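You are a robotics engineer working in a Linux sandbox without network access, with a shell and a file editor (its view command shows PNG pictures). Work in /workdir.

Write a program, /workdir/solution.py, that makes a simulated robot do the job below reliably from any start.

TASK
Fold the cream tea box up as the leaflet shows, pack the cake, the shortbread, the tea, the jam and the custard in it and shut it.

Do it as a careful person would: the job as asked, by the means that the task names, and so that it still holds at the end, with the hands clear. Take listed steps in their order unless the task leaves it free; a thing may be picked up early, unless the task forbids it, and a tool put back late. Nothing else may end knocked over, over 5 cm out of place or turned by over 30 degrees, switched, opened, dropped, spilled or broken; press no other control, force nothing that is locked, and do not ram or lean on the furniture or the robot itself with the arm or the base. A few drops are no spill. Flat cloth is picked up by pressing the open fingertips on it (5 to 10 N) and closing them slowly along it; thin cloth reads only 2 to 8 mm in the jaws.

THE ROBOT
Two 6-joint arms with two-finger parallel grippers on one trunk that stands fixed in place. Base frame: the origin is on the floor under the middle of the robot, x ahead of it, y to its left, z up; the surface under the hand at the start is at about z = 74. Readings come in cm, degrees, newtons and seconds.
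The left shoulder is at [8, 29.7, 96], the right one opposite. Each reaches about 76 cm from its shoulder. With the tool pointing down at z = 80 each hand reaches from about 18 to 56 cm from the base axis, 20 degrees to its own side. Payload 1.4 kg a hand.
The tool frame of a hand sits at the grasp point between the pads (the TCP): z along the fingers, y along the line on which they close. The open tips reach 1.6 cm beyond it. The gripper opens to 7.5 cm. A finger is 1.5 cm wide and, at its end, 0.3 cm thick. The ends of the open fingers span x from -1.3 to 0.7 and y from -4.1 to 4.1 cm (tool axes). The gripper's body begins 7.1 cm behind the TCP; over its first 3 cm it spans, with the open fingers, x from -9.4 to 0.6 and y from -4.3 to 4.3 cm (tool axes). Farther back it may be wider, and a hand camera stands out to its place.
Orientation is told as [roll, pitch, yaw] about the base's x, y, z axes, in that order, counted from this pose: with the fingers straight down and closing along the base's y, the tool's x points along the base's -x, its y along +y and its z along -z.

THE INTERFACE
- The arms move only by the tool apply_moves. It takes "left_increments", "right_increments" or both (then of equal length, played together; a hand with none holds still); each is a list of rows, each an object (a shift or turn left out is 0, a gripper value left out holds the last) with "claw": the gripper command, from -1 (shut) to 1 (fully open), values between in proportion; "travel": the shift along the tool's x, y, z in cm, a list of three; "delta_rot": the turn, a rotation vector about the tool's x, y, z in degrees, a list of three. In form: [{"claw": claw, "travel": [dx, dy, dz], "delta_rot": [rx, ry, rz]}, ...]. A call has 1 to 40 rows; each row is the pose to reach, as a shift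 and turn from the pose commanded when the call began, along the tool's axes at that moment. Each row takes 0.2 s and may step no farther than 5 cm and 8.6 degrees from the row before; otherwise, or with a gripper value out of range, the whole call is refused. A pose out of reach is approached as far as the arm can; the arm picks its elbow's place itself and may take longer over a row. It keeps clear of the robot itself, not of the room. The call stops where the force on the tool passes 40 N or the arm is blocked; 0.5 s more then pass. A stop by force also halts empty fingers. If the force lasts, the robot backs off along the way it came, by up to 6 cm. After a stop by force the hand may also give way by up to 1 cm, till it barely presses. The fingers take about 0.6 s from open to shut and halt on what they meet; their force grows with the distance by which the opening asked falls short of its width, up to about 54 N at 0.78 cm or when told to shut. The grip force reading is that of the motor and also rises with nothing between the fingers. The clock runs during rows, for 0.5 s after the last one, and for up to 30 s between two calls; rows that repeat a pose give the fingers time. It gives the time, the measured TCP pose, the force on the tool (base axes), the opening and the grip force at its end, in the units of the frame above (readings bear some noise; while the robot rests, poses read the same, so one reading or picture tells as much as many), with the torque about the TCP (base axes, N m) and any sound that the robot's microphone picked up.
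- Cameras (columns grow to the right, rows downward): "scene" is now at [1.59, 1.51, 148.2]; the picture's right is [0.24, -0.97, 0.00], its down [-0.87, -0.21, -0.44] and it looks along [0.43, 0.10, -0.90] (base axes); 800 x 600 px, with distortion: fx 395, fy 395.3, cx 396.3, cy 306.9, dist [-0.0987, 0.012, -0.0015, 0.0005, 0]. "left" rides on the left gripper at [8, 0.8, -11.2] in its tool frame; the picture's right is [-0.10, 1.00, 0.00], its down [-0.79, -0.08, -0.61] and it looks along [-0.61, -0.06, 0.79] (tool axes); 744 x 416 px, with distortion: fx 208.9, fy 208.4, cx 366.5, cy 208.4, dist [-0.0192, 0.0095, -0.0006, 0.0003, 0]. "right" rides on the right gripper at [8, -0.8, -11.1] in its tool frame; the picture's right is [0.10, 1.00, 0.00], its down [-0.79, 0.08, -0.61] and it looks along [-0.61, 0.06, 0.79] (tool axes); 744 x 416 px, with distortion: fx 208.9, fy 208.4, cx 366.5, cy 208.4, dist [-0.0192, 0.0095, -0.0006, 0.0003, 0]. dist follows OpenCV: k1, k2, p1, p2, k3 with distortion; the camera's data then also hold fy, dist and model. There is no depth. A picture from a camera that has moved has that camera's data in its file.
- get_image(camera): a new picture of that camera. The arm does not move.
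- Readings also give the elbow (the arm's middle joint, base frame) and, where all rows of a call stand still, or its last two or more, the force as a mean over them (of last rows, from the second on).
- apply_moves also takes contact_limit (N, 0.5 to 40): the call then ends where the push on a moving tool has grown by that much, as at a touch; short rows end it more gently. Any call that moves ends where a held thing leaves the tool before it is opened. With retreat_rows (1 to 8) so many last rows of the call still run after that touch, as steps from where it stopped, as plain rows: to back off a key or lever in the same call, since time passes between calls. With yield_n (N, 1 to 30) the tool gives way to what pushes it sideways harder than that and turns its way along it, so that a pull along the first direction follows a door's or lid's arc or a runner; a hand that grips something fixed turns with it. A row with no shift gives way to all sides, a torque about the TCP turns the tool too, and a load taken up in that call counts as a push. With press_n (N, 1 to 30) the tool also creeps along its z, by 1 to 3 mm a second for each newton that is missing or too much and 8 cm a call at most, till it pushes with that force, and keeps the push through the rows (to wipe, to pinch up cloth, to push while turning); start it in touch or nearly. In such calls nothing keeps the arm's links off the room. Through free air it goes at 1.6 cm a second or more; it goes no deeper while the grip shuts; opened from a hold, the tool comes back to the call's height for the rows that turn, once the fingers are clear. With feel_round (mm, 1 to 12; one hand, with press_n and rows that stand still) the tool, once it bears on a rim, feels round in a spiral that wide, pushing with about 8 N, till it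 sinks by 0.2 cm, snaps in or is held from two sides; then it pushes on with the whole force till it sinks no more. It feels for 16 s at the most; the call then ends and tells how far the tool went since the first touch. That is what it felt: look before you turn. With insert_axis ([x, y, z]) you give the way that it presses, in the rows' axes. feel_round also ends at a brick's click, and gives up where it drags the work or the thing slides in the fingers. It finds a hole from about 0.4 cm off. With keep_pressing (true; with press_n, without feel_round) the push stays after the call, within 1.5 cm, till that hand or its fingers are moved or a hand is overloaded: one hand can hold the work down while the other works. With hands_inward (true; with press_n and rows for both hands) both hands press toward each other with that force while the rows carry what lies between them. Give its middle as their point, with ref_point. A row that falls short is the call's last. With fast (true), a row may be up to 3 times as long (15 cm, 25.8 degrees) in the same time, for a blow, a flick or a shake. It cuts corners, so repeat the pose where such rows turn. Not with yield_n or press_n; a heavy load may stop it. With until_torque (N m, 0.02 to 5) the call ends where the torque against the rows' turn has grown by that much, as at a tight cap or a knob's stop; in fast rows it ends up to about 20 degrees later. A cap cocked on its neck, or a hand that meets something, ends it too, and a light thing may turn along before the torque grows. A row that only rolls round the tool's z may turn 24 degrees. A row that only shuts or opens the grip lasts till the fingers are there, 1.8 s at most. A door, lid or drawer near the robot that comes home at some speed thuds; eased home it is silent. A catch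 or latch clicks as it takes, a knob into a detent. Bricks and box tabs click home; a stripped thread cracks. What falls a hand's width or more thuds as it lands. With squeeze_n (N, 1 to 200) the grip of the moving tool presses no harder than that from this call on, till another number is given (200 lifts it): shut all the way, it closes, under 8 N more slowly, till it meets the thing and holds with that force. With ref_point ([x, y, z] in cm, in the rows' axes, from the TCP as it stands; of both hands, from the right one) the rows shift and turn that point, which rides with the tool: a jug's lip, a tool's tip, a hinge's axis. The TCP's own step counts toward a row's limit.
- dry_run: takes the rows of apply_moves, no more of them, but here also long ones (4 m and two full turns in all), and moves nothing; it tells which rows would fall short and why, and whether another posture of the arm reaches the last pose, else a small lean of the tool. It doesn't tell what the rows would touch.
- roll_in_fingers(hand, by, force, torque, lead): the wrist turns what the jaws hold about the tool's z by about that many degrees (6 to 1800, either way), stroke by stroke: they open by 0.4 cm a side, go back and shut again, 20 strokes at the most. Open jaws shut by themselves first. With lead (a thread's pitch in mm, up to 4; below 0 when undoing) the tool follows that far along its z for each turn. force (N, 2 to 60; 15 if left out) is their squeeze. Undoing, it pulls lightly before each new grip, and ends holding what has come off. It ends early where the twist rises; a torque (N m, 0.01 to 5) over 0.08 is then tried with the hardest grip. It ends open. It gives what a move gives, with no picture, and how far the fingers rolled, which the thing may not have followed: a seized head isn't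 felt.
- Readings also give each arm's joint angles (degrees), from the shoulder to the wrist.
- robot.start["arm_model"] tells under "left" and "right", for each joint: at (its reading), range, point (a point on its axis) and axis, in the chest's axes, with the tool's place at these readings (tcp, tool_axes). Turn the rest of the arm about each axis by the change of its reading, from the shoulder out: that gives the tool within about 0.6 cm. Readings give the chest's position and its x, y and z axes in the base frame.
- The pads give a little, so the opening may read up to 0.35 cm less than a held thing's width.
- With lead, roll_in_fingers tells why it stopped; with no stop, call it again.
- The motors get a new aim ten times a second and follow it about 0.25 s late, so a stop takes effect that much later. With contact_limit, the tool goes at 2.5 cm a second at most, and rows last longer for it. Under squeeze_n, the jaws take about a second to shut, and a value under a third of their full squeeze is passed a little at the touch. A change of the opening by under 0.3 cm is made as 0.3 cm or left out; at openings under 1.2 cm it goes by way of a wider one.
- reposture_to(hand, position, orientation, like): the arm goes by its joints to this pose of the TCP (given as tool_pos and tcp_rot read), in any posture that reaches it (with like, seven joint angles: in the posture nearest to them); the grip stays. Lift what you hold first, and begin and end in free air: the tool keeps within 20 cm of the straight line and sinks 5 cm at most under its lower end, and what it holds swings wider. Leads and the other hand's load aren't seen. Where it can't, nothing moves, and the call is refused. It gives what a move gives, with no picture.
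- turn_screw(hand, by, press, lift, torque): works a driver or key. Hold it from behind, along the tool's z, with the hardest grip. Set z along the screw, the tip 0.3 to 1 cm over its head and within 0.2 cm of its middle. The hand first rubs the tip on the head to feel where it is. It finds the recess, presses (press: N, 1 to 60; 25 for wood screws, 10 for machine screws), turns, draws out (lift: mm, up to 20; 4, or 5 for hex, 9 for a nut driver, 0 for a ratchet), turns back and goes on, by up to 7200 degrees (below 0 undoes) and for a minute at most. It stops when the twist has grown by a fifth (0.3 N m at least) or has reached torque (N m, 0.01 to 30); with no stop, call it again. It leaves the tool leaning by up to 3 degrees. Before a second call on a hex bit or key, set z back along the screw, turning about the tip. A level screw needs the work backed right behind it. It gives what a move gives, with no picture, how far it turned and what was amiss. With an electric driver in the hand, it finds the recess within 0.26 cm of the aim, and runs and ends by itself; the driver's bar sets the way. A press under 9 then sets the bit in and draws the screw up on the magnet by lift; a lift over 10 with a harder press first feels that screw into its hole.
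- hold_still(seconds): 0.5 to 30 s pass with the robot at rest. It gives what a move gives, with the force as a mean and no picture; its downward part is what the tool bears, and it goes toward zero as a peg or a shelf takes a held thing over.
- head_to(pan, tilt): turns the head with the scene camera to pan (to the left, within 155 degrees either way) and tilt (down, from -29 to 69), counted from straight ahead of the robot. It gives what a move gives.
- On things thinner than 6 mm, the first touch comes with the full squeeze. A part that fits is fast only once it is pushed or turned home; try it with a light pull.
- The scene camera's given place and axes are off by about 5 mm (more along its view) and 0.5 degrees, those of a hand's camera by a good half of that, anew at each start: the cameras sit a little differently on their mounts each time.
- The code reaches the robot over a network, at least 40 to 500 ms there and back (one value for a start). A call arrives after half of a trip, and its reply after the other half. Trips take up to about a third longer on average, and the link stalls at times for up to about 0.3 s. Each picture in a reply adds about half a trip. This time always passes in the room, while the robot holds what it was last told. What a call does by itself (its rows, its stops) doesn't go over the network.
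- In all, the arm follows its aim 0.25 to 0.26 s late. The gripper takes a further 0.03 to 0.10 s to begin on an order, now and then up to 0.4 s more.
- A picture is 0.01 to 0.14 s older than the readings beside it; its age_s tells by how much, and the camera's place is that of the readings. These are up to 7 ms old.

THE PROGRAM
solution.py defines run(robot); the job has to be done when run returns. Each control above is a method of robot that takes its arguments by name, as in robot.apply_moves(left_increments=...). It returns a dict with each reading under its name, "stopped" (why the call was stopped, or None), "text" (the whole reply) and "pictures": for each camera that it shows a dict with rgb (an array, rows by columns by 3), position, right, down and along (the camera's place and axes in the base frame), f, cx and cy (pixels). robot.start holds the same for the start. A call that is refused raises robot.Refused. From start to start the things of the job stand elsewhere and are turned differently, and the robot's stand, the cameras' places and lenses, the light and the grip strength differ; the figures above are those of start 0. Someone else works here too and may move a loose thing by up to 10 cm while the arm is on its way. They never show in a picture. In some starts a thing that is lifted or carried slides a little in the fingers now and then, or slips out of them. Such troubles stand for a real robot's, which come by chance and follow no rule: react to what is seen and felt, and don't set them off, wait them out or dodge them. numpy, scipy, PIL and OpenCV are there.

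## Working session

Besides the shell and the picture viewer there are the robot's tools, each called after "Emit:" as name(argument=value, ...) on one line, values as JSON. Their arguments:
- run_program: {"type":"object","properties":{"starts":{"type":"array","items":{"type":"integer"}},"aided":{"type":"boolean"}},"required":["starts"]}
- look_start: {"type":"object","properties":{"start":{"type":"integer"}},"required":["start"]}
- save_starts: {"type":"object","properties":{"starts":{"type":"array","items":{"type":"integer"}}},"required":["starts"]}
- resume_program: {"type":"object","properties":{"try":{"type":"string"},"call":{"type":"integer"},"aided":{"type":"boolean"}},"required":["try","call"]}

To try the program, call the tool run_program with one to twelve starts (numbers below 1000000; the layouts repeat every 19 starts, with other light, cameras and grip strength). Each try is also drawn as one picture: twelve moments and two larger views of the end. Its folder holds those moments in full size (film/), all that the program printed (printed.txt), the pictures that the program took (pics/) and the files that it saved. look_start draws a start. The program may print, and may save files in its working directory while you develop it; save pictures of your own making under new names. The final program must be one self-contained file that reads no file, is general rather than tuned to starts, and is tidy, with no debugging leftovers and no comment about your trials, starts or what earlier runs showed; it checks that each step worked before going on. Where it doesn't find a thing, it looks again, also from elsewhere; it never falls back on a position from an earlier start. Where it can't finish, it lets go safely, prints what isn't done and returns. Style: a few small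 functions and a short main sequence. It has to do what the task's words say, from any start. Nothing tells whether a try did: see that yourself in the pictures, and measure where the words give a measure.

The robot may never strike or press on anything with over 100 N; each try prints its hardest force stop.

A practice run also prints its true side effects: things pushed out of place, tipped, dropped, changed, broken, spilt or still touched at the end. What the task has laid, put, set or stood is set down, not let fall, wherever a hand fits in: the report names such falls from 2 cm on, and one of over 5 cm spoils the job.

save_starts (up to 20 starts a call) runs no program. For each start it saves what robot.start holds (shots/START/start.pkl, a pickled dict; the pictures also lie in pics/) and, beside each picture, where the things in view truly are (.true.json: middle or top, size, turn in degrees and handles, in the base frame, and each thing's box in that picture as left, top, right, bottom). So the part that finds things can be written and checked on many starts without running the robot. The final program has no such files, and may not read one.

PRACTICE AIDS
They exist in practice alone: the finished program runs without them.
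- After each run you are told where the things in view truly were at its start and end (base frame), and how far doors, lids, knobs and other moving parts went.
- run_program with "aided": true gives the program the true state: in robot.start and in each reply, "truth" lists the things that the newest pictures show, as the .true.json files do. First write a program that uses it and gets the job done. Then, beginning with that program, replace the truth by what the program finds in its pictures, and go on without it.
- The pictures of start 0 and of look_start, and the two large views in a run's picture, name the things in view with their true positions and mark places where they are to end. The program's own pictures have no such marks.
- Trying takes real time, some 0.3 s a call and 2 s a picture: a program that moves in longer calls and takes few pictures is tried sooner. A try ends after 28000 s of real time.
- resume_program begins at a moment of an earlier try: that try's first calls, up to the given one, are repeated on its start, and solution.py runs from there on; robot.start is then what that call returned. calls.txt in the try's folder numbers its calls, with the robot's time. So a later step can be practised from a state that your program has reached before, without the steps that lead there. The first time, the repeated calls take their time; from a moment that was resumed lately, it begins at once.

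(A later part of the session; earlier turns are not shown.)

```bash
cd /workdir; cat src/e_fold.py src/f_pack.py
```

```text
# ---------------------------------------------------------------- folding

def press(rig, hand, way, newtons=20, height=9):
    """Sets the fingertips on the card and leaves them pressing."""
    rig.go(hand, way.shifted(1.2 * Z_AXIS), height)
    rig.settle(hand, way.shifted(1.2 * Z_AXIS))
    rig.move(hand, [way] + [way.pressing(newtons * k) for k in (0.25, 0.5, 0.75, 1)], 1)


def release(rig, hand, height=8):
    rig.move(hand, [hand.aimed(), hand.raised(hand.aimed(), height)])


def hold(rig, hand, x, y, roll=0, opening=0, newtons=20):
    """Pins the card to the table."""
    axes = rig.belief.box()[1]
    way = leaning(hand, rig.spot(x, y, CARD), -axes[:, 0], opening)
    press(rig, hand, way._replace(axes=spin(axes[:, 0], roll) @ way.axes), newtons)


def drag(rig, hand, goal):
    """Slides the box to a place and turn (x, y, radians), with both open fingertips pressed on its floor."""
    belief = rig.belief
    start = belief.x[Belief.POSE].copy()
    grip = leaning(hand, rig.spot(0, -1, CARD), -belief.box()[1][:, 1], OPEN)
    press(rig, hand, grip, 16)
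    point, tool = hand.where(), belief.arm(hand.side)[1]
    aim, centre = start, np.r_[start[:2], TABLE]
    for _ in range(2):
        step = goal - belief.x[Belief.POSE]
        if np.abs(step * [1, 1, 20]).max() < 0.5:
            break
        force = 16 * DOWN + 7 * np.r_[step[:2], 0] / np.linalg.norm(step * [1, 1, 10])
        ways = []
        for pose in np.linspace(aim, aim + step, 5):
            swing = turn(Z_AXIS * (pose[2] - start[2]))
            ways.append(grip._replace(point=np.r_[pose[:2], TABLE] + swing @ (grip.point - centre),
                                      axes=swing @ grip.axes, force=force))
        rig.move(hand, ways, 1.2)
        turned = rotvec_of(belief.arm(hand.side)[1] @ tool.T)[2]
        belief.x[Belief.POSE] = *(hand.where() + turn(Z_AXIS * turned) @ (centre - point))[:2], start[2] + turned
        aim = aim + step
    rig.move(hand, [hand.aimed()._replace(point=hand.where()).pressing(10)])
    release(rig, hand, 9)
    belief.loosen(Belief.POSE, [0.5, 0.5, 0.03])


class Crease:
    """A level crease of a flat panel, with waypoints in the plane across it: `out` from the crease, and up."""

    def __init__(self, rig, name, along, camera):
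        _, point, out, outline = BLANK.PANELS[name]
        axes = rig.belief.box()[1]
        self.length = np.sort((np.array(outline) - point) @ out)[-1]
        if name == 'inner':
            self.length -= 0.3
        self.origin = rig.spot(*np.add(point, along), CARD / 2)
        self.out, self.camera = axes @ [*out, 0], axes @ camera
        self.outer = np.sign(frame(DOWN, self.camera)[:, 1] @ self.out)

    def way(self, place, gap, finger, roll=0, force=(0, 0)):
        """Puts a fingertip (1 the outer, -1 the inner) at a place, with the hand rolled inward."""
        axes = frame(self.out * np.sin(roll) + DOWN * np.cos(roll), self.camera)
        return Way(self.origin + place[0] * self.out + place[1] * Z_AXIS, axes, gap,
                   np.array([0, self.outer * finger * gap / 2, 1.6]), force[0] * self.out + force[1] * Z_AXIS)

    def span(self, inner, outer, force=(0, 0)):
        """Puts both fingertips at their places."""
        gap = np.subtract(outer, inner)
        return self.way(inner, np.hypot(*gap), -1, np.arctan2(gap[1], gap[0]), force)


def pry(rig, hand, crease, start=0, end=0.95, squeeze=12):
    """Bends a flat panel up: one finger presses behind the crease, the other catches the edge, and the hand rolls."""
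    length = crease.length
    back, bite = min(2.2, 6.85 - length * np.cos(start)), min(0.9, length * np.sin(start) + 0.2)

    def stance(angle, opening=0):
        span = np.array([length * np.cos(angle) + back - 0.2, length * np.sin(angle)])
        gap, roll = np.sqrt(span @ span - bite ** 2), np.arctan2(span[1], span[0]) - np.arcsin(bite / np.hypot(*span))
        return crease.way((0.2 - back, CARD / 2), max(gap, opening), -1, roll, (0, -20))._replace(opening=opening)

    astride = crease.way((OPEN / 4 - back, CARD / 2), OPEN, -0.5, -0.03, (0, -20))
    press(rig, hand, astride.pressing(0), height=7)
    shut = stance(start, 1)
    rig.move(hand, [shut._replace(opening=2 * abs(shut.on[1]) - 0.35)], 1, 2, squeeze_n=200)
    tips(rig, hand, 'shut')
    hand.opening = 0
    rig.move(hand, [stance(angle) for angle in np.linspace(start + 0.03, end, 10)], 1.5, squeeze_n=squeeze)
    tips(rig, hand, 'rolled', 1)
    hand.opening = float(hand.reading('opening'))
    rig.move(hand, [stance(end, OPEN), astride], 1.5, squeeze_n=200)
    release(rig, hand)


def crease_over(rig, hand, crease, start, end, seconds=0):
    """Pushes a raised panel over with the outer finger: first by its edge, then by its face."""
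    length, radius = crease.length, crease.length - 1.4
    edge = length * np.array([np.cos(start), np.sin(start)])
    low = np.clip(edge[1] - 1.8, 0.2, radius)
    above = crease.way((edge[0] + 1.2, edge[1] + 1), OPEN, 1)
    rig.go(hand, above, 7)
    rig.settle(hand, above)
    rig.trace(hand, [crease.way((edge[0] + 1.2, low), OPEN, 1)])
    tips(rig, hand, 'ready')
    ways = [crease.way((edge[0], low), OPEN, 1), crease.way((edge[0], low), OPEN, 1, force=(-4, 0))]
    for angle in np.arange(start + 0.15, 1.3, 0.15):
        ways.append(crease.way((length * np.cos(angle), min(low + length * np.sin(angle) - edge[1], radius)), 5, 1, force=(-4, 2)))
    rig.move(hand, ways, 0.7)
    tips(rig, hand, 'edge')

    def face(a, off=0.2, push=4):
        normal = np.array([np.sin(a), -np.cos(a)])
        return crease.way(radius * np.array([np.cos(a), np.sin(a)]) + off * normal, 3, 1, force=-push * normal)

    rig.trace(hand, [face(a, push=3) for a in np.radians([90, 100, 110])], 1)
    tips(rig, hand, 'face')
    if end > 2.1:
        rig.trace(hand, [face(a) for a in np.linspace(np.radians(122), end, 6)])
    tips(rig, hand, 'face')
    rig.wait(seconds)
    rig.move(hand, [face(a, 0.4, 0) for a in np.linspace(end, 1.6, 5)] + [crease.way((1.5, radius + 1), 3, 1), crease.way((1.5, 7), 3, 1)])
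    tips(rig, hand, 'off')


def fold_ear(rig, hand, s, t, seconds=0):
    """Swings an ear in with the outer finger, then pinches it against its side. s and t are the signs of its X and Y."""
    box = rig.belief.box()[1]
    axes = frame(DOWN * np.cos(0.58) - t * box[:, 1] * np.sin(0.58), t * box[:, 1])
    outer = np.sign(axes[:, 1] @ box[:, 0]) * s

    def way(inward, ahead, gap, finger, z=1.6, force=(0, 0)):
        """Puts a finger's leading edge so far inward of the ear's crease, and ahead of it along the unfolded ear."""
        return Way(rig.spot(s * (9.65 - inward), t * (7.82 + ahead), z), axes, gap,
                   np.array([-0.6, outer * finger * gap / 2, 1.6]), box @ [-s * force[0], t * force[1], 0])

    def arc(degrees, radius, gap, finger):
        a = np.radians(degrees)
        inward, ahead = radius * np.sin(a) - 0.15 * np.cos(a), radius * np.cos(a) + 0.5 * np.sin(a)
        return way(inward, ahead, gap or inward + np.interp(degrees, (120, 135), (3.3, 0.25)), finger, force=(np.cos(a), -np.sin(a)))

    above = way(-2.6, 4.7, 5, 1, 6.5)
    rig.go(hand, above, 8)
    rig.settle(hand, above)
    rig.trace(hand, [way(-2.6, 4.7, 5, 1)])
    tips(rig, hand, 'ready')
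    for group in ((0, 15, 30), (45, 60, 75), (90, 100, 110)):
        rig.trace(hand, [arc(a, 4.7, 4, 1) for a in group], 3)
        tips(rig, hand, 'ear')
    rig.move(hand, [arc(75, 4.7, 4, 1), arc(50, 4.9, 4, 1), way(3, 6, 4, 1), way(1.8, 6, 5.1, -1)])
    tips(rig, hand, 'swap')
    for group in ((40, 70, 90), (105, 120), (135, 150, 165)):
        rig.trace(hand, [arc(a, np.interp(a, (70, 135), (2.8, 4.2)), None, -1) for a in group], 3)
        tips(rig, hand, 'pinch')
    rig.wait(seconds)
    rig.move(hand, [arc(a, 4.2, None, -1).pressing(0) for a in (150, 130, 110, 90, 65)] + [way(3.8, 3.5, 7, -1, 7.5)])
    tips(rig, hand, 'off')


def scoop_front(rig, hand):
    """Scoops the front up with the outer finger and bends it over the ears."""
    crease = Crease(rig, 'front', (0, 0), -X_AXIS)
    above = crease.way((12.3, 2), OPEN, 1, -0.7)
    rig.go(hand, above, 8)
    rig.settle(hand, above)
    rig.trace(hand, [crease.way((12.3, 0.25), OPEN, 1, -0.7), crease.way((11.9, -0.4), OPEN, 1, -0.7)], 1)
    tips(rig, hand, 'ready')
    rig.move(hand, [crease.way((9.2, -0.4), OPEN, 1, -0.7)], 1)
    tips(rig, hand, 'under')
    rig.move(hand, [crease.way(9 * np.array([np.cos(a), np.sin(a)]), OPEN - 2 * a, 1, -0.7 + 0.2 * a)
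                    for a in np.radians([10, 20, 30, 45, 60, 75, 85])], 1.5)
    tips(rig, hand, 'up')
    arc = [crease.way((0.8 - 4.2 * np.sin(a), 5.4 + 4 * np.cos(a)), 4.5, 1, -0.4) for a in np.radians([25, 45, 65, 85])]
    rig.trace(hand, arc)
    tips(rig, hand, 'over')
    rig.wait(3)
    rig.move(hand, arc[::-1] + [crease.way((4, 9), 4.5, 1, -0.4), crease.way((6, 12), 4.5, 1, -0.4)])
    tips(rig, hand, 'off')


def roll_front(rig, hand):
    """Rolls the inner wall over the ears with the inner finger, and pinches it till its tabs click."""
    crease = Crease(rig, 'front', (0, 0), -X_AXIS)
    above = crease.way((7.5, 11.5), 6, -1)
    rig.go(hand, above, 12)
    rig.settle(hand, above)
    rig.trace(hand, [crease.way(place, 6, -1) for place in ((7, 7.6), (4, 7.6), (1.5, 8.3), (0, 8.6))])
    tips(rig, hand, 'behind')
    for a in np.radians([25, 45, 65, 90]):
        rig.trace(hand, [crease.way((0.5 - 3.8 * np.sin(a), 5.4 + 3.5 * np.cos(a)), 6, -1, 0, (0, -2 * np.sin(a)))])
        tips(rig, hand, 'over')
    for a in np.radians([15, 35, 55, 70]):
        place = np.array([-0.5 - 3.0 * np.cos(a), 5.4 - 3.2 * np.sin(a)])
        rig.trace(hand, [crease.way(place, np.interp(a, (0.6, 1.22), (2.2, 1.0)) - place[0], -1, 0, (0, -2))])
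        tips(rig, hand, 'down')
    rig.move(hand, [crease.way((-0.35, 2.0), 0.5, 0)], 1, 3, squeeze_n=25)
    tips(rig, hand, 'pinch')
    rig.move(hand, [crease.way((-0.35, 2.0), 4, 0)], 1, 2)
    tips(rig, hand, 'let go')


# ---------------------------------------------------------------- packing and shutting

class Treat(NamedTuple):
    size: tuple
    round: bool
    berth: tuple


TREATS = {'cake': Treat((7.0, 4.0, 2.4), False, (3.6, -3.3)), 'shortbread': Treat((6.6, 3.6, 2.0), False, (-4.3, -3.3)),
          'tea': Treat((5.0, 4.2, 1.8), False, (-5.6, 2.7)), 'jam': Treat((3.8, 3.8, 2.0), True, (-0.5, 2.7)),
          'custard': Treat((4.6, 4.6, 2.4), True, (4.3, 2.7))}
GRASP_HEIGHT = 0.5


def grasp_way(hand, treat, pose):
    """The waypoint at which the open fingers straddle a treat's narrow side."""
    point = np.r_[pose[:2], TABLE + GRASP_HEIGHT]
    camera = -hand.outward(point)
    if not treat.round:
        length = turn(Z_AXIS * pose[2])[:, 0]
        camera = length * np.sign(length @ camera)
    return leaning(hand, point, camera, OPEN)


def pick(rig, hand, treat, pose):
    way = grasp_way(hand, treat, pose)
    above = way.shifted(3.5 * Z_AXIS)
    rig.go(hand, above, 9)
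    rig.settle(hand, above)
    rig.trace(hand, [way.shifted(1.5 * Z_AXIS), way], 1)
    hand.opening = 0
    rig.move(hand, [way._replace(opening=0)], rest=8, squeeze_n=3.5)
    tips(rig, hand, 'gripped')
    release(rig, hand, 8)


def put(rig, hand, treat, way):
    above = way.shifted(6.5 * Z_AXIS)
    rig.go(hand, above, 8)
    rig.settle(hand, above)
    rig.trace(hand, [way.shifted(3 * Z_AXIS), way.shifted(Z_AXIS), way], 1)
    tips(rig, hand, 'down')
    hand.opening = float(hand.reading('opening'))
    way = way._replace(opening=hand.opening + 0.9)
    rig.move(hand, [way], rest=3)
    rig.move(hand, [way.shifted(3 * Z_AXIS), way.shifted(8 * Z_AXIS)], 1.5)


def lid_point(back, lid, reach, off=0):
    """In the back crease's plane: the point so far along the lid, and so far off its outer face."""
    back, slope = np.radians(back), np.radians(back + lid)
    return (5.31 * np.array([np.cos(back), np.sin(back)]) + reach * np.array([np.cos(slope), np.sin(slope)])
            + (off + CARD / 2) * np.array([np.sin(slope), -np.cos(slope)]))


def lift_lid(rig, hand):
    """Takes the flap and creases the back wall with it, so that the lid stays clear of the table."""
    crease = Crease(rig, 'back', (0, 0), -X_AXIS)
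    lean = np.radians(-36)

    def way(back, gap, depth=2.6):
        slope = min(np.radians(back) + lean, 0.62)
        return crease.way(lid_point(back, 0, 15.3, -CARD / 2) + depth * np.array([-np.sin(slope), np.cos(slope)]), gap, 0, slope)

    rig.go(hand, way(0, 4, 6), 8)
    rig.settle(hand, way(0, 4, 6))
    rig.trace(hand, [way(0, 4)])
    rig.move(hand, [way(0, 0)], rest=4, squeeze_n=8)
    tips(rig, hand, 'flap')
    rig.move(hand, [way(back, 0) for back in range(8, 65, 8)])
    tips(rig, hand, 'lifted', 1)
    rig.move(hand, [way(back, 0) for back in (55, 45, 35, 25, 18)] + [way(18, 3), way(18, 3, 7)], squeeze_n=200)
    tips(rig, hand, 'let go', 1)


def back_up(rig, hand):
    """Stands the shut fingers in front of the box, so that it can't slide away."""
    crease = Crease(rig, 'front', (0, 0), -X_AXIS)
    rig.go(hand, crease.way((2.5, 3.5), 0, 0, -0.7), 9)
    rig.settle(hand, crease.way((0.6, 3.5), 0, 0, -0.7))


def swing_lid(rig, hand):
    """Scoops the lid up and over, till its wings catch behind the ears."""
    crease = Crease(rig, 'back', (0, 0), -X_AXIS)

    def way(back, lid, off=0.3):
        roll = np.interp(back + lid, (40, 100, 160), (-0.9, -0.7, -0.65))
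        return crease.way(lid_point(back, lid, np.interp(back + lid, (40, 100), (12, 7.5)), off), 0, 0, roll)

    behind = crease.way((23.5, 1.2), 0, 0, -0.9)
    rig.go(hand, behind, 16)
    rig.move(hand, [crease.way((18.5, 1.2), 0, 0, -0.9)])
    tips(rig, hand, 'under', 1)
    for group in ([way(15, 0, 3), way(30, 3, 2.5), way(45, 5, 1.2)], [way(60, 8), way(75, 11), way(88, 15)]):
        rig.move(hand, group)
        tips(rig, hand, 'up', 1)
    for group in ([way(89, 30), way(89, 45)], [way(89, 56)], [way(89, 64)], [way(89, 68, 0.1)]):
        rig.trace(hand, group)
        tips(rig, hand, 'over', 1)


def tuck_flap(rig, hand, helper):
    crease, behind = Crease(rig, 'front', (0, 0), -X_AXIS), Crease(rig, 'back', (0, 0), -X_AXIS)

    def cup(lid, flap, off=0, newtons=0):
        corner = lid_point(89, lid, 15.3, -CARD / 2) * [-1, 1] - [16.3, 0]
        slope, fall = np.radians([lid - 1, lid - 1 + flap])
        top = corner + [[np.sin(slope), -np.cos(slope)], [np.cos(slope), np.sin(slope)]] @ np.array([-2, CARD / 2 + off])
        face = corner + [[np.sin(fall), -np.cos(fall)], [np.cos(fall), np.sin(fall)]] @ np.array([2.7, CARD / 2 + off])
        return crease.span(top, face, (-newtons, 0))

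    if not SKIP:
        rig.move(hand, [crease.way((5, 4), 0, 0, -0.7), crease.way((6, 12), 2, 0, -0.5), cup(64, 55, 2)])
        rig.settle(hand, cup(68, 55, 1.5))
        rig.trace(hand, [cup(69, 55)], 1, 1)
        tips(rig, hand, 'cupped', 1); peek(rig, 'scene', 'right'); state(rig)
        rig.move(helper, [helper.aimed().shifted(1.5 * Z_AXIS), behind.way((2.5, 7), 0, 0, -0.5), behind.way((1.5, 4), 0, 0, -0.5)])
        rig.settle(helper, behind.way((1.5, 4), 0, 0, -0.5))
    rig.trace(helper, [behind.way((-0.3, 4.2), 0, 0, -0.5, (-2, 0))], 1, 1)
    tips(rig, helper, 'behind', 1)
    for lid, flap in ((68, 75), (68, 95), (68, 108), (68, 118), (75, 116), (81, 112)):
        rig.trace(hand, [cup(lid, flap, newtons=2)], 1, 1)
        tips(rig, hand, 'tuck', 1)
    for top, face in (((-3.8, 7.0), (-1.4, 5.5)), ((-3.9, 6.2), (-0.7, 5.5)), ((-3.9, 5.7), (1.0, 5.5)), ((-3.5, 5.1), (1.4, 4.3))):
        rig.trace(hand, [crease.span(top, face, (0, -2))], 1, 1)
        tips(rig, hand, 'home', 1)
    release(rig, hand, 12)
    tips(rig, hand, 'off', 1)
    rig.move(helper, [behind.way((3, 8), 0, 0, -0.5)])
    tips(rig, helper, 'off', 1)


def hold_front(rig, hand):
    """Takes the front wall between the fingers."""
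    crease = Crease(rig, 'front', (-1, 0), -X_AXIS)
    rig.go(hand, crease.way((-0.35, 7), 3.4, 0), 8)
    rig.settle(hand, crease.way((-0.35, 7), 3.4, 0))
    rig.trace(hand, [crease.way((-0.35, 3.2), 3.4, 0)])
    rig.move(hand, [crease.way((-0.35, 3.2), 0, 0)], rest=4, squeeze_n=20)
    rig.move(hand, [crease.way((-0.35, 3.2), 0, 0).pressing(8)])
```

```bash
cd /workdir; cat src/dev.py src/dbg.py; ls ex; cat ex/e17.py; cat ex/e9.py; cat ex/e20.py; cat ex/e1.py; cat pr.sh ov.py t6.py
```

```text
# ---- development helpers
import pickle, base64, zlib, time
np.set_printoptions(suppress=True, precision=1, linewidth=190)
TRUTH, SHOTS, CALLS, SHOW_BELIEF = {}, [], [0], False
class Spy:
    def __init__(s, robot, calls=0):
        s.r, s.start = robot, robot.start; CALLS[0] = calls; s.eat(robot.start)
    def eat(s, r):
        for t in r.get('truth', []) or []: TRUTH[t['name'].replace('cream tea box ', '')] = {**t, 'call': CALLS[0]}
    def __getattr__(s, name):
        f = getattr(s.r, name)
        if not callable(f) or name == 'Refused': return f
        def g(**kw):
            r = f(**kw); CALLS[0] += 1; s.eat(r)
            if name not in ('get_image', 'dry_run'):
                ex = [l for l in r['text'].split('\n') if l and not l.startswith(('left_', 'right_', 'chest', 'head', 'clock', 'left joints allow', 'right joints allow', 'stops so far'))]
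                if ex: print('   !!', CALLS[0], ex)
            return r
        return g
TN = {'front': 'front wall', 'top': 'wall top', 'inner': 'inner wall', 'back': 'back wall', 'flap': 'lid flap', 'left wing': 'left lid wing', 'right wing': 'right lid wing'}
def tang(name):
    t = TRUTH.get(TN.get(name, name)) or TRUTH.get(name); return None if t is None else t['now']
def tpose():
    b = TRUTH['cream tea box']; return np.array([*b['centre'][:2], np.radians(b['yaw'] % 360 - 180)])
LAST = {}
def state(rig, tag='', full=True):
    b = rig.belief
    if 'cream tea box' not in TRUTH:
        print(tag, '| call', CALLS[0], b.x[:3] * [1, 1, 57.3], {n: round(b.angle(n)) for n in BLANK.NAMES[1:] if abs(b.angle(n)) > 1}); return
    ab = lambda k: ''.join(w[0] for w in k.split()).upper() if ' ' in k else k
    box = TRUTH['cream tea box']; out = []
    if full or np.abs((tpose() - LAST.get('pose', 0)) * [1, 1, 10]).max() > .15:
        out += [str(tpose() * [1, 1, 57.3]), 'err', str((b.x[:3] - tpose()) * [1, 1, 57.3])]; LAST['pose'] = tpose()
    if box['tilt'] or box['centre'][2] > 74.35: out += [f"TILT {box['tilt']} z {box['centre'][2]}"]
    for n in BLANK.NAMES[1:]:
        if tang(n) is None: continue
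        if (full and (abs(tang(n)) > 1 or abs(b.angle(n)) > 1)) or abs(tang(n) - LAST.get(n, 0)) > 1.5:
            out += [f'{ab(n)}:{tang(n):.0f}' + ('' if (TRUTH.get(TN.get(n, n)) or TRUTH[n]).get('call') == CALLS[0] else '?') + (f'/{b.angle(n):.0f}' if SHOW_BELIEF else '')]; LAST[n] = tang(n)
    print(tag, '|', CALLS[0], *out)
def cheat(rig, *names):
    b = rig.belief; want = tpose() + rig.offset; b.x[:2] = want[:2]
    if abs(b.x[2] - want[2]) > .012: b.x[2] = want[2]
    for n in names or BLANK.NAMES[1:]:
        if tang(n) is not None: b.expect(n, tang(n), 1)
def peek(rig, *names):
    for n in names: rig.robot.get_image(camera=n)
def tips(rig, hand, tag='', look=0):
    if look: peek(rig, hand.side)
    o, B = rig.belief.box(); w = float(hand.reading('opening')); a = hand.aimed()
    print(tag, hand.side[0], 'aim', (a.point - o) @ B, 'tips', *[(hand.where([0, k * w / 2, 1.6]) - o) @ B for k in ((1, -1) if w > .5 else (0,))], 'F', hand.reading('wrist_force') @ B, 'w', w, hand.reading('gripper_force'), end=' '); state(rig, '', False)
def frozen(rig):
    rig.belief.readings = {k: v for k, v in rig.belief.readings.items() if k not in ('pictures', 'text', 'truth')}
    robot, rig.robot = rig.robot, None
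    def plain(o):
        if isinstance(o, (Rig, Hand, Belief, Chain)): return ('obj', type(o).__name__, id(o), {k: plain(v) for k, v in o.__dict__.items()})
        if isinstance(o, dict): return {k: plain(v) for k, v in o.items()}
        if isinstance(o, tuple) and hasattr(o, '_fields'): return ('nt', type(o).__name__, [plain(v) for v in o])
        return o
    d = pickle.dumps((plain(rig), CALLS[0], TRUTH)); rig.robot = robot; return d
def thaw(data):
    seen = {}
    def rich(o):
        if isinstance(o, tuple) and len(o) == 4 and isinstance(o[0], str) and o[0] == 'obj':
            if o[2] not in seen:
                seen[o[2]] = x = object.__new__(globals()[o[1]]); x.__dict__.update({k: rich(v) for k, v in o[3].items()})
            return seen[o[2]]
        if isinstance(o, tuple) and len(o) == 3 and isinstance(o[0], str) and o[0] == 'nt': return globals()[o[1]](*[rich(v) for v in o[2]])
        if isinstance(o, dict): return {k: rich(v) for k, v in o.items()}
        return o
    p, calls, truth = pickle.loads(data); return rich(p), calls, truth
def mark(rig, name):
    open(f'mark_{name}.pkl', 'wb').write(frozen(rig)); state(rig, '=== MARK ' + name)
def begin(robot):
    if 'SAVED' not in globals(): return Rig(Spy(robot))
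    rig, calls, truth = thaw(zlib.decompress(base64.b64decode(SAVED))); TRUTH.update(truth); rig.robot = Spy(robot, calls)
    if not hasattr(rig, 'offset'): rig.offset = (rig.belief.x[:3] - tpose()) * [1, 1, 0]; print('offset', rig.offset)
    return rig
_picture = Rig.picture
def picture(rig, name):
    pic = rig.robot.get_image(camera=name)['pictures'][name]
    ok, jpg = cv2.imencode('.png', pic['rgb'])
    open(f'shot_{CALLS[0]:04d}_{name}.pkl', 'wb').write(pickle.dumps((name, {**pic, 'rgb': jpg}, frozen(rig))))
    return rig.belief.view(name, pic)
Rig.picture = picture
def load_shot(f):
    name, pic, fr = pickle.load(open(f, 'rb')); pic['rgb'] = cv2.imdecode(pic['rgb'], 1); rig, calls, truth = thaw(fr)
    TRUTH.clear(); TRUTH.update(truth); CALLS[0] = calls; return rig, name, pic
_play = Rig.play
def play(rig, plans, **options):
    before = {h: (h.aim, h.command, h.drag, h.torque, h.sag + h.trim, rig.belief.joints[h.side]) for h in plans}
    ok = _play(rig, plans, **options)
    with open('track.log', 'a') as f:
        for h in plans: print(CALLS[0], int(h.side == 'right'), int(ok), len(plans[h]), *np.concatenate(before[h]).round(5), *rig.belief.joints[h.side].round(5), *h.reading('wrist_force'), *h.reading('moment'), file=f)
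    return ok
Rig.play = play
import pickle,json,time
from PIL import Image
np.set_printoptions(suppress=True,precision=2,linewidth=170)
def overlay(b,cam,zoom=1,crop=None):
    b.seat(cam);e=Edges(cam,cam.free,b.placed());im=(cam.rgb*(0.75+.25*cam.free[...,None])).astype(np.uint8)
    im=cv2.resize(im,None,fx=zoom,fy=zoom,interpolation=cv2.INTER_CUBIC)
    if len(e.kind):
        f,t=e.search(np.full(len(e.kind),3.))
        for uv,k,ff,tt in zip(e.uv,e.kind,f,t):
            c=[(0,255,0),(0,120,255),(255,0,255)][k] if tt>.1 and abs(ff)<1.5 else (255,0,0)
            cv2.circle(im,tuple(np.round((uv+.5)*zoom-.5).astype(int)),1,c,-1)
    return im
e1.py
e10.py
e11.py
e12.py
e13.py
e14.py
e15.py
e16.py
e17.py
e18.py
e19.py
e2.py
e20.py
e3.py
e4.py
e5.py
e6.py
e7.py
e8.py
e9.py
def pried(rig, name, along, cam):
    for k in range(5):
        a = tang(name) or 0
        if a > 13: break
        pry(rig, rig.right, Crease(rig, name, along, cam), np.radians(max(a, 0))); peek(rig, 'right'); cheat(rig); state(rig, name)
def run(robot):
    rig = begin(robot); L, R = rig.left, rig.right
    cheat(rig); release(rig, R, 9); park(rig, R)
    hold(rig, L, -2.5, -4.5, -25)
    pried(rig, 'flap', (-2, 0), -X_AXIS)
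    crease_over(rig, R, Crease(rig, 'flap', (-2, 0), -X_AXIS), np.radians(max(15, tang('flap'))), np.radians(110), 0); peek(rig, 'right'); cheat(rig); state(rig)
    release(rig, L, 9); park(rig, L)
    drag(rig, R, np.array([39.3, 1.5, 0])); park(rig, R); peek(rig, 'scene'); cheat(rig)
    mark(rig, 'shifted')
    for name in ('left wing', 'right wing'):
        release(rig, L, 9); hold(rig, L, -2.1, -9.3, -22, newtons=28)
        pried(rig, name, (0, -24), -Y_AXIS)
        release(rig, L, 3); hold(rig, L, -2.1, -9.3, -22, newtons=28)
        crease_over(rig, R, Crease(rig, name, (0, -24.5), -Y_AXIS), np.radians(max(15, tang(name))), np.radians(172), 15); peek(rig, 'right'); cheat(rig); state(rig, name)
    mark(rig, 'wings')
    release(rig, L, 9); hold(rig, L, -2.5, 0, -20)
    lift_lid(rig, R)
    release(rig, L, 9); park(rig, R); rig.belief.note(rig.robot.head_to(pan=14., tilt=64.))
    for name, treat in TREATS.items():
        t = TRUTH[name]; pose = np.r_[t['centre'][:2] + rig.offset[:2], np.radians(t['yaw'])]
        pick(rig, L, treat, pose)
        put(rig, L, treat, leaning(L, rig.spot(*treat.berth, CARD + GRASP_HEIGHT), -rig.belief.box()[1][:, 0]))
    peek(rig, 'left'); cheat(rig); state(rig)
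    back_up(rig, L); tips(rig, L, 'stop')
    mark(rig, 'backed')
    swing_lid(rig, R)
    mark(rig, 'swung')
    tuck_flap(rig, L, R)
    park(rig, R, L); peek(rig, 'scene'); state(rig); rig.wait(20); peek(rig, 'scene')
    mark(rig, 'shut')
def T(rig): return f"{tang('front'):.1f} {tang('top'):.1f} {tang('inner'):.1f}"
def run(robot):
    rig = begin(robot); L, R = rig.left, rig.right
    cheat(rig)
    rig.go(L, leaning(L, rig.spot(0, 36, 14), -X_AXIS), 10)
    R.aim = rig.belief.joints['right']
    release(rig, R, 9)
    way = leaning(R, rig.spot(0, 7.6, 5.6), -rig.belief.box()[1][:, 1], 1.5)
    rig.go(R, way.shifted(1.2 * Z_AXIS), 9)
    rig.settle(R, way.shifted(1.2 * Z_AXIS)); tips(rig, R, 'above ' + T(rig))
    for push in (3, 8, 14, 20, 26, 32):
        rig.move(R, [way.pressing(push)], 1, 4); tips(rig, R, f'push {push} ' + T(rig))
    rig.move(R, [way, way.shifted(2 * Z_AXIS)], 1, 4); tips(rig, R, 'off ' + T(rig))
    mark(rig, 'pressed')
SIZES = dict(cake=0, shortbread=0, tea=0, jam=0, custard=0)
def view(rig, hand, point, heading=0):
    rig.go(hand, leaning(hand, np.array(point, float), spin(Z_AXIS, heading) @ -hand.outward(np.array(point)), OPEN), point[2] - TABLE)
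    camera = rig.picture(hand.side); q = rig.belief.fit([camera])
    return camera, q
def touch(rig, hand, x, y):
    way = leaning(hand, rig.spot(x, y, CARD), None, 0); out = []
    rig.go(hand, way.shifted(1.2 * Z_AXIS), 5); rig.settle(hand, way.shifted(1.2 * Z_AXIS))
    for f in (0, 5, 10, 20):
        rig.move(hand, [way.pressing(f)], 1, 2); out += [f'{hand.where()[2] - TABLE - CARD:.2f}@{hand.reading("wrist_force")[2]:.0f}']
    print('touch', hand.side, *out, 'lean', round(np.degrees(np.arccos(-way.axes[2, 2])))); mark(rig, 'touch' + hand.side); release(rig, hand, 8)
def run(robot):
    rig = begin(robot); L, R = rig.left, rig.right
    rig.belief.note(rig.robot.head_to(pan=3., tilt=62.))
    find_box(rig); state(rig); cx, cy = rig.belief.x[:2]
    qs = [view(rig, R, (cx + dx, cy + dy, TABLE + z), h)[1] for dx, dy, z, h in [(0, -6, 12, 0), (0, -10, 6, 60), (0, -12, 6, -60), (0, 0, 5, 0)]]
    print('R', np.round(qs, 2)); touch(rig, R, 0, -2)
    park(rig, R)
    qs = [view(rig, L, (cx + dx, cy + dy, TABLE + z), h)[1] for dx, dy, z, h in [(0, 18, 12, 0), (-2, 16, 6, 60), (0, 14, 6, -50)]]
    print('L', np.round(qs, 2)); touch(rig, L, -2, 12)
    for name in SIZES:
        if name in TRUTH:
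            try: view(rig, L, (*TRUTH[name]['centre'][:2], TABLE + 6))
            except GiveUp as e: print(name, e)
    state(rig)
def run(robot):
    rig = begin(robot)
    find_box(rig); state(rig)
    calibrate(rig, rig.right, [(0, -6, 12, 0), (2, -14, 5, 70), (-3, -22, 5, -70), (6, -4, 4, 0), (-3, 4, 4, 70), (0, 0, 4, -60)])
    park(rig, rig.right); state(rig)
    calibrate(rig, rig.left, [(0, 12, 12, 0), (-4, 8, 5, 70), (5, 12, 5, -70), (-6, 0, 4, 0)])
    park(rig, rig.left)
    rig.belief.fit([rig.picture('scene')])
    mark(rig, 'cal')
#!/bin/bash
d=$(ls -d runs/0* runs/[1-9]* 2>/dev/null | tail -1); [ -n "$1" ] && d=$(ls -d runs/$(printf %03d $1)_*)
sed 's/ tilt 0//; s/  */ /g; s/\[ /[/g; s/ \]/]/g' $d/printed.txt | cut -c1-260
"""ov.py RUN cols zoom [calls...]: refit saved shots and draw overlays"""
from m import *
import sys,glob
d=glob.glob(f'runs/{int(sys.argv[1]):03d}_*')[0];cols=int(sys.argv[2]);z=float(sys.argv[3]);want=[int(a) for a in sys.argv[4:]]
tiles=[]
for f in sorted(glob.glob(d+'/shot_*.pkl')):
    if want and int(f.split('_')[-2]) not in want: continue
    rig,name,pic=load_shot(f);cam=rig.belief.view(name,pic);q=rig.belief.fit([cam]);im=overlay(rig.belief,cam)
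    if name=='scene': im=im[92:508,28:772].copy()
    cv2.putText(im,f.split('/')[-1][5:-4]+f' {q:.2f}',(5,20),0,.6,(255,255,0),2);tiles.append(cv2.resize(im,None,fx=z,fy=z,interpolation=cv2.INTER_AREA));state(rig,f[-18:])
while len(tiles)%cols: tiles.append(tiles[0]*0)
Image.fromarray(np.vstack([np.hstack(tiles[i:i+cols]) for i in range(0,len(tiles),cols)])).save('v/a.png')
"""t6.py EXP RUN MARK: run an experiment on the kinematic stand-in"""
from fake import *
from col import clearance,walls
import m,sys,glob,os
d=glob.glob(f'runs/{int(sys.argv[2]):03d}_*')[0];n=int(d.split('start')[-1])
s=pickle.load(open(f'shots/{n}/start.pkl','rb'));f=Fake(s);data=open(f'{d}/mark_{sys.argv[3]}.pkl','rb').read()
r=thaw(data)[0]
for h in(r.left,r.right): f.q[h.side]=r.belief.joints[h.side];f.cmd[h.side]=h.sent
m.SAVED=base64.b64encode(zlib.compress(data));Rig.picture=m._picture;Belief.fit=lambda s,c:1;m.state=lambda *a:0;m.FAKE=True
worst=[(99,'')];RIG=[]
def hook(f):
    rig=RIG[0];q={h.side:f.q[h.side]-h.torque/h.STIFFNESS for h in(rig.left,rig.right)};worst[0]=min(worst[0],clearance(f.ch,q,f.w))
def tips(rig,hand=None,tag='',look=0):
    mg=np.degrees(np.minimum(hand.aim-hand.chain.low,hand.chain.high-hand.aim)) if isinstance(hand,Hand) else np.zeros(1)
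    print(f'{tag:10s} clear',worst[0],'margin',round(mg.min()),'j',mg.argmin()+1,[walls(rig.belief,h.side,h.aim,h.opening) for h in(rig.left,rig.right)] if len(sys.argv)>4 else '');worst[0]=(99,'')
f.hook=hook;m.tips=tips;m.peek=lambda *a:0;m.mark=lambda rig,n:tips(rig,None,n);b=m.begin
def begin(robot): RIG.append(b(robot));return RIG[0]
m.begin=begin;m.tang=lambda n:15. if RIG[0].belief.angle(n)<1 else RIG[0].belief.angle(n);m.cheat=lambda *a:0
exec(open(f'ex/{sys.argv[1]}.py').read(),m.__dict__)
t=time.time();m.run(f);print('robot s',f.t,'cpu',time.time()-t)
```

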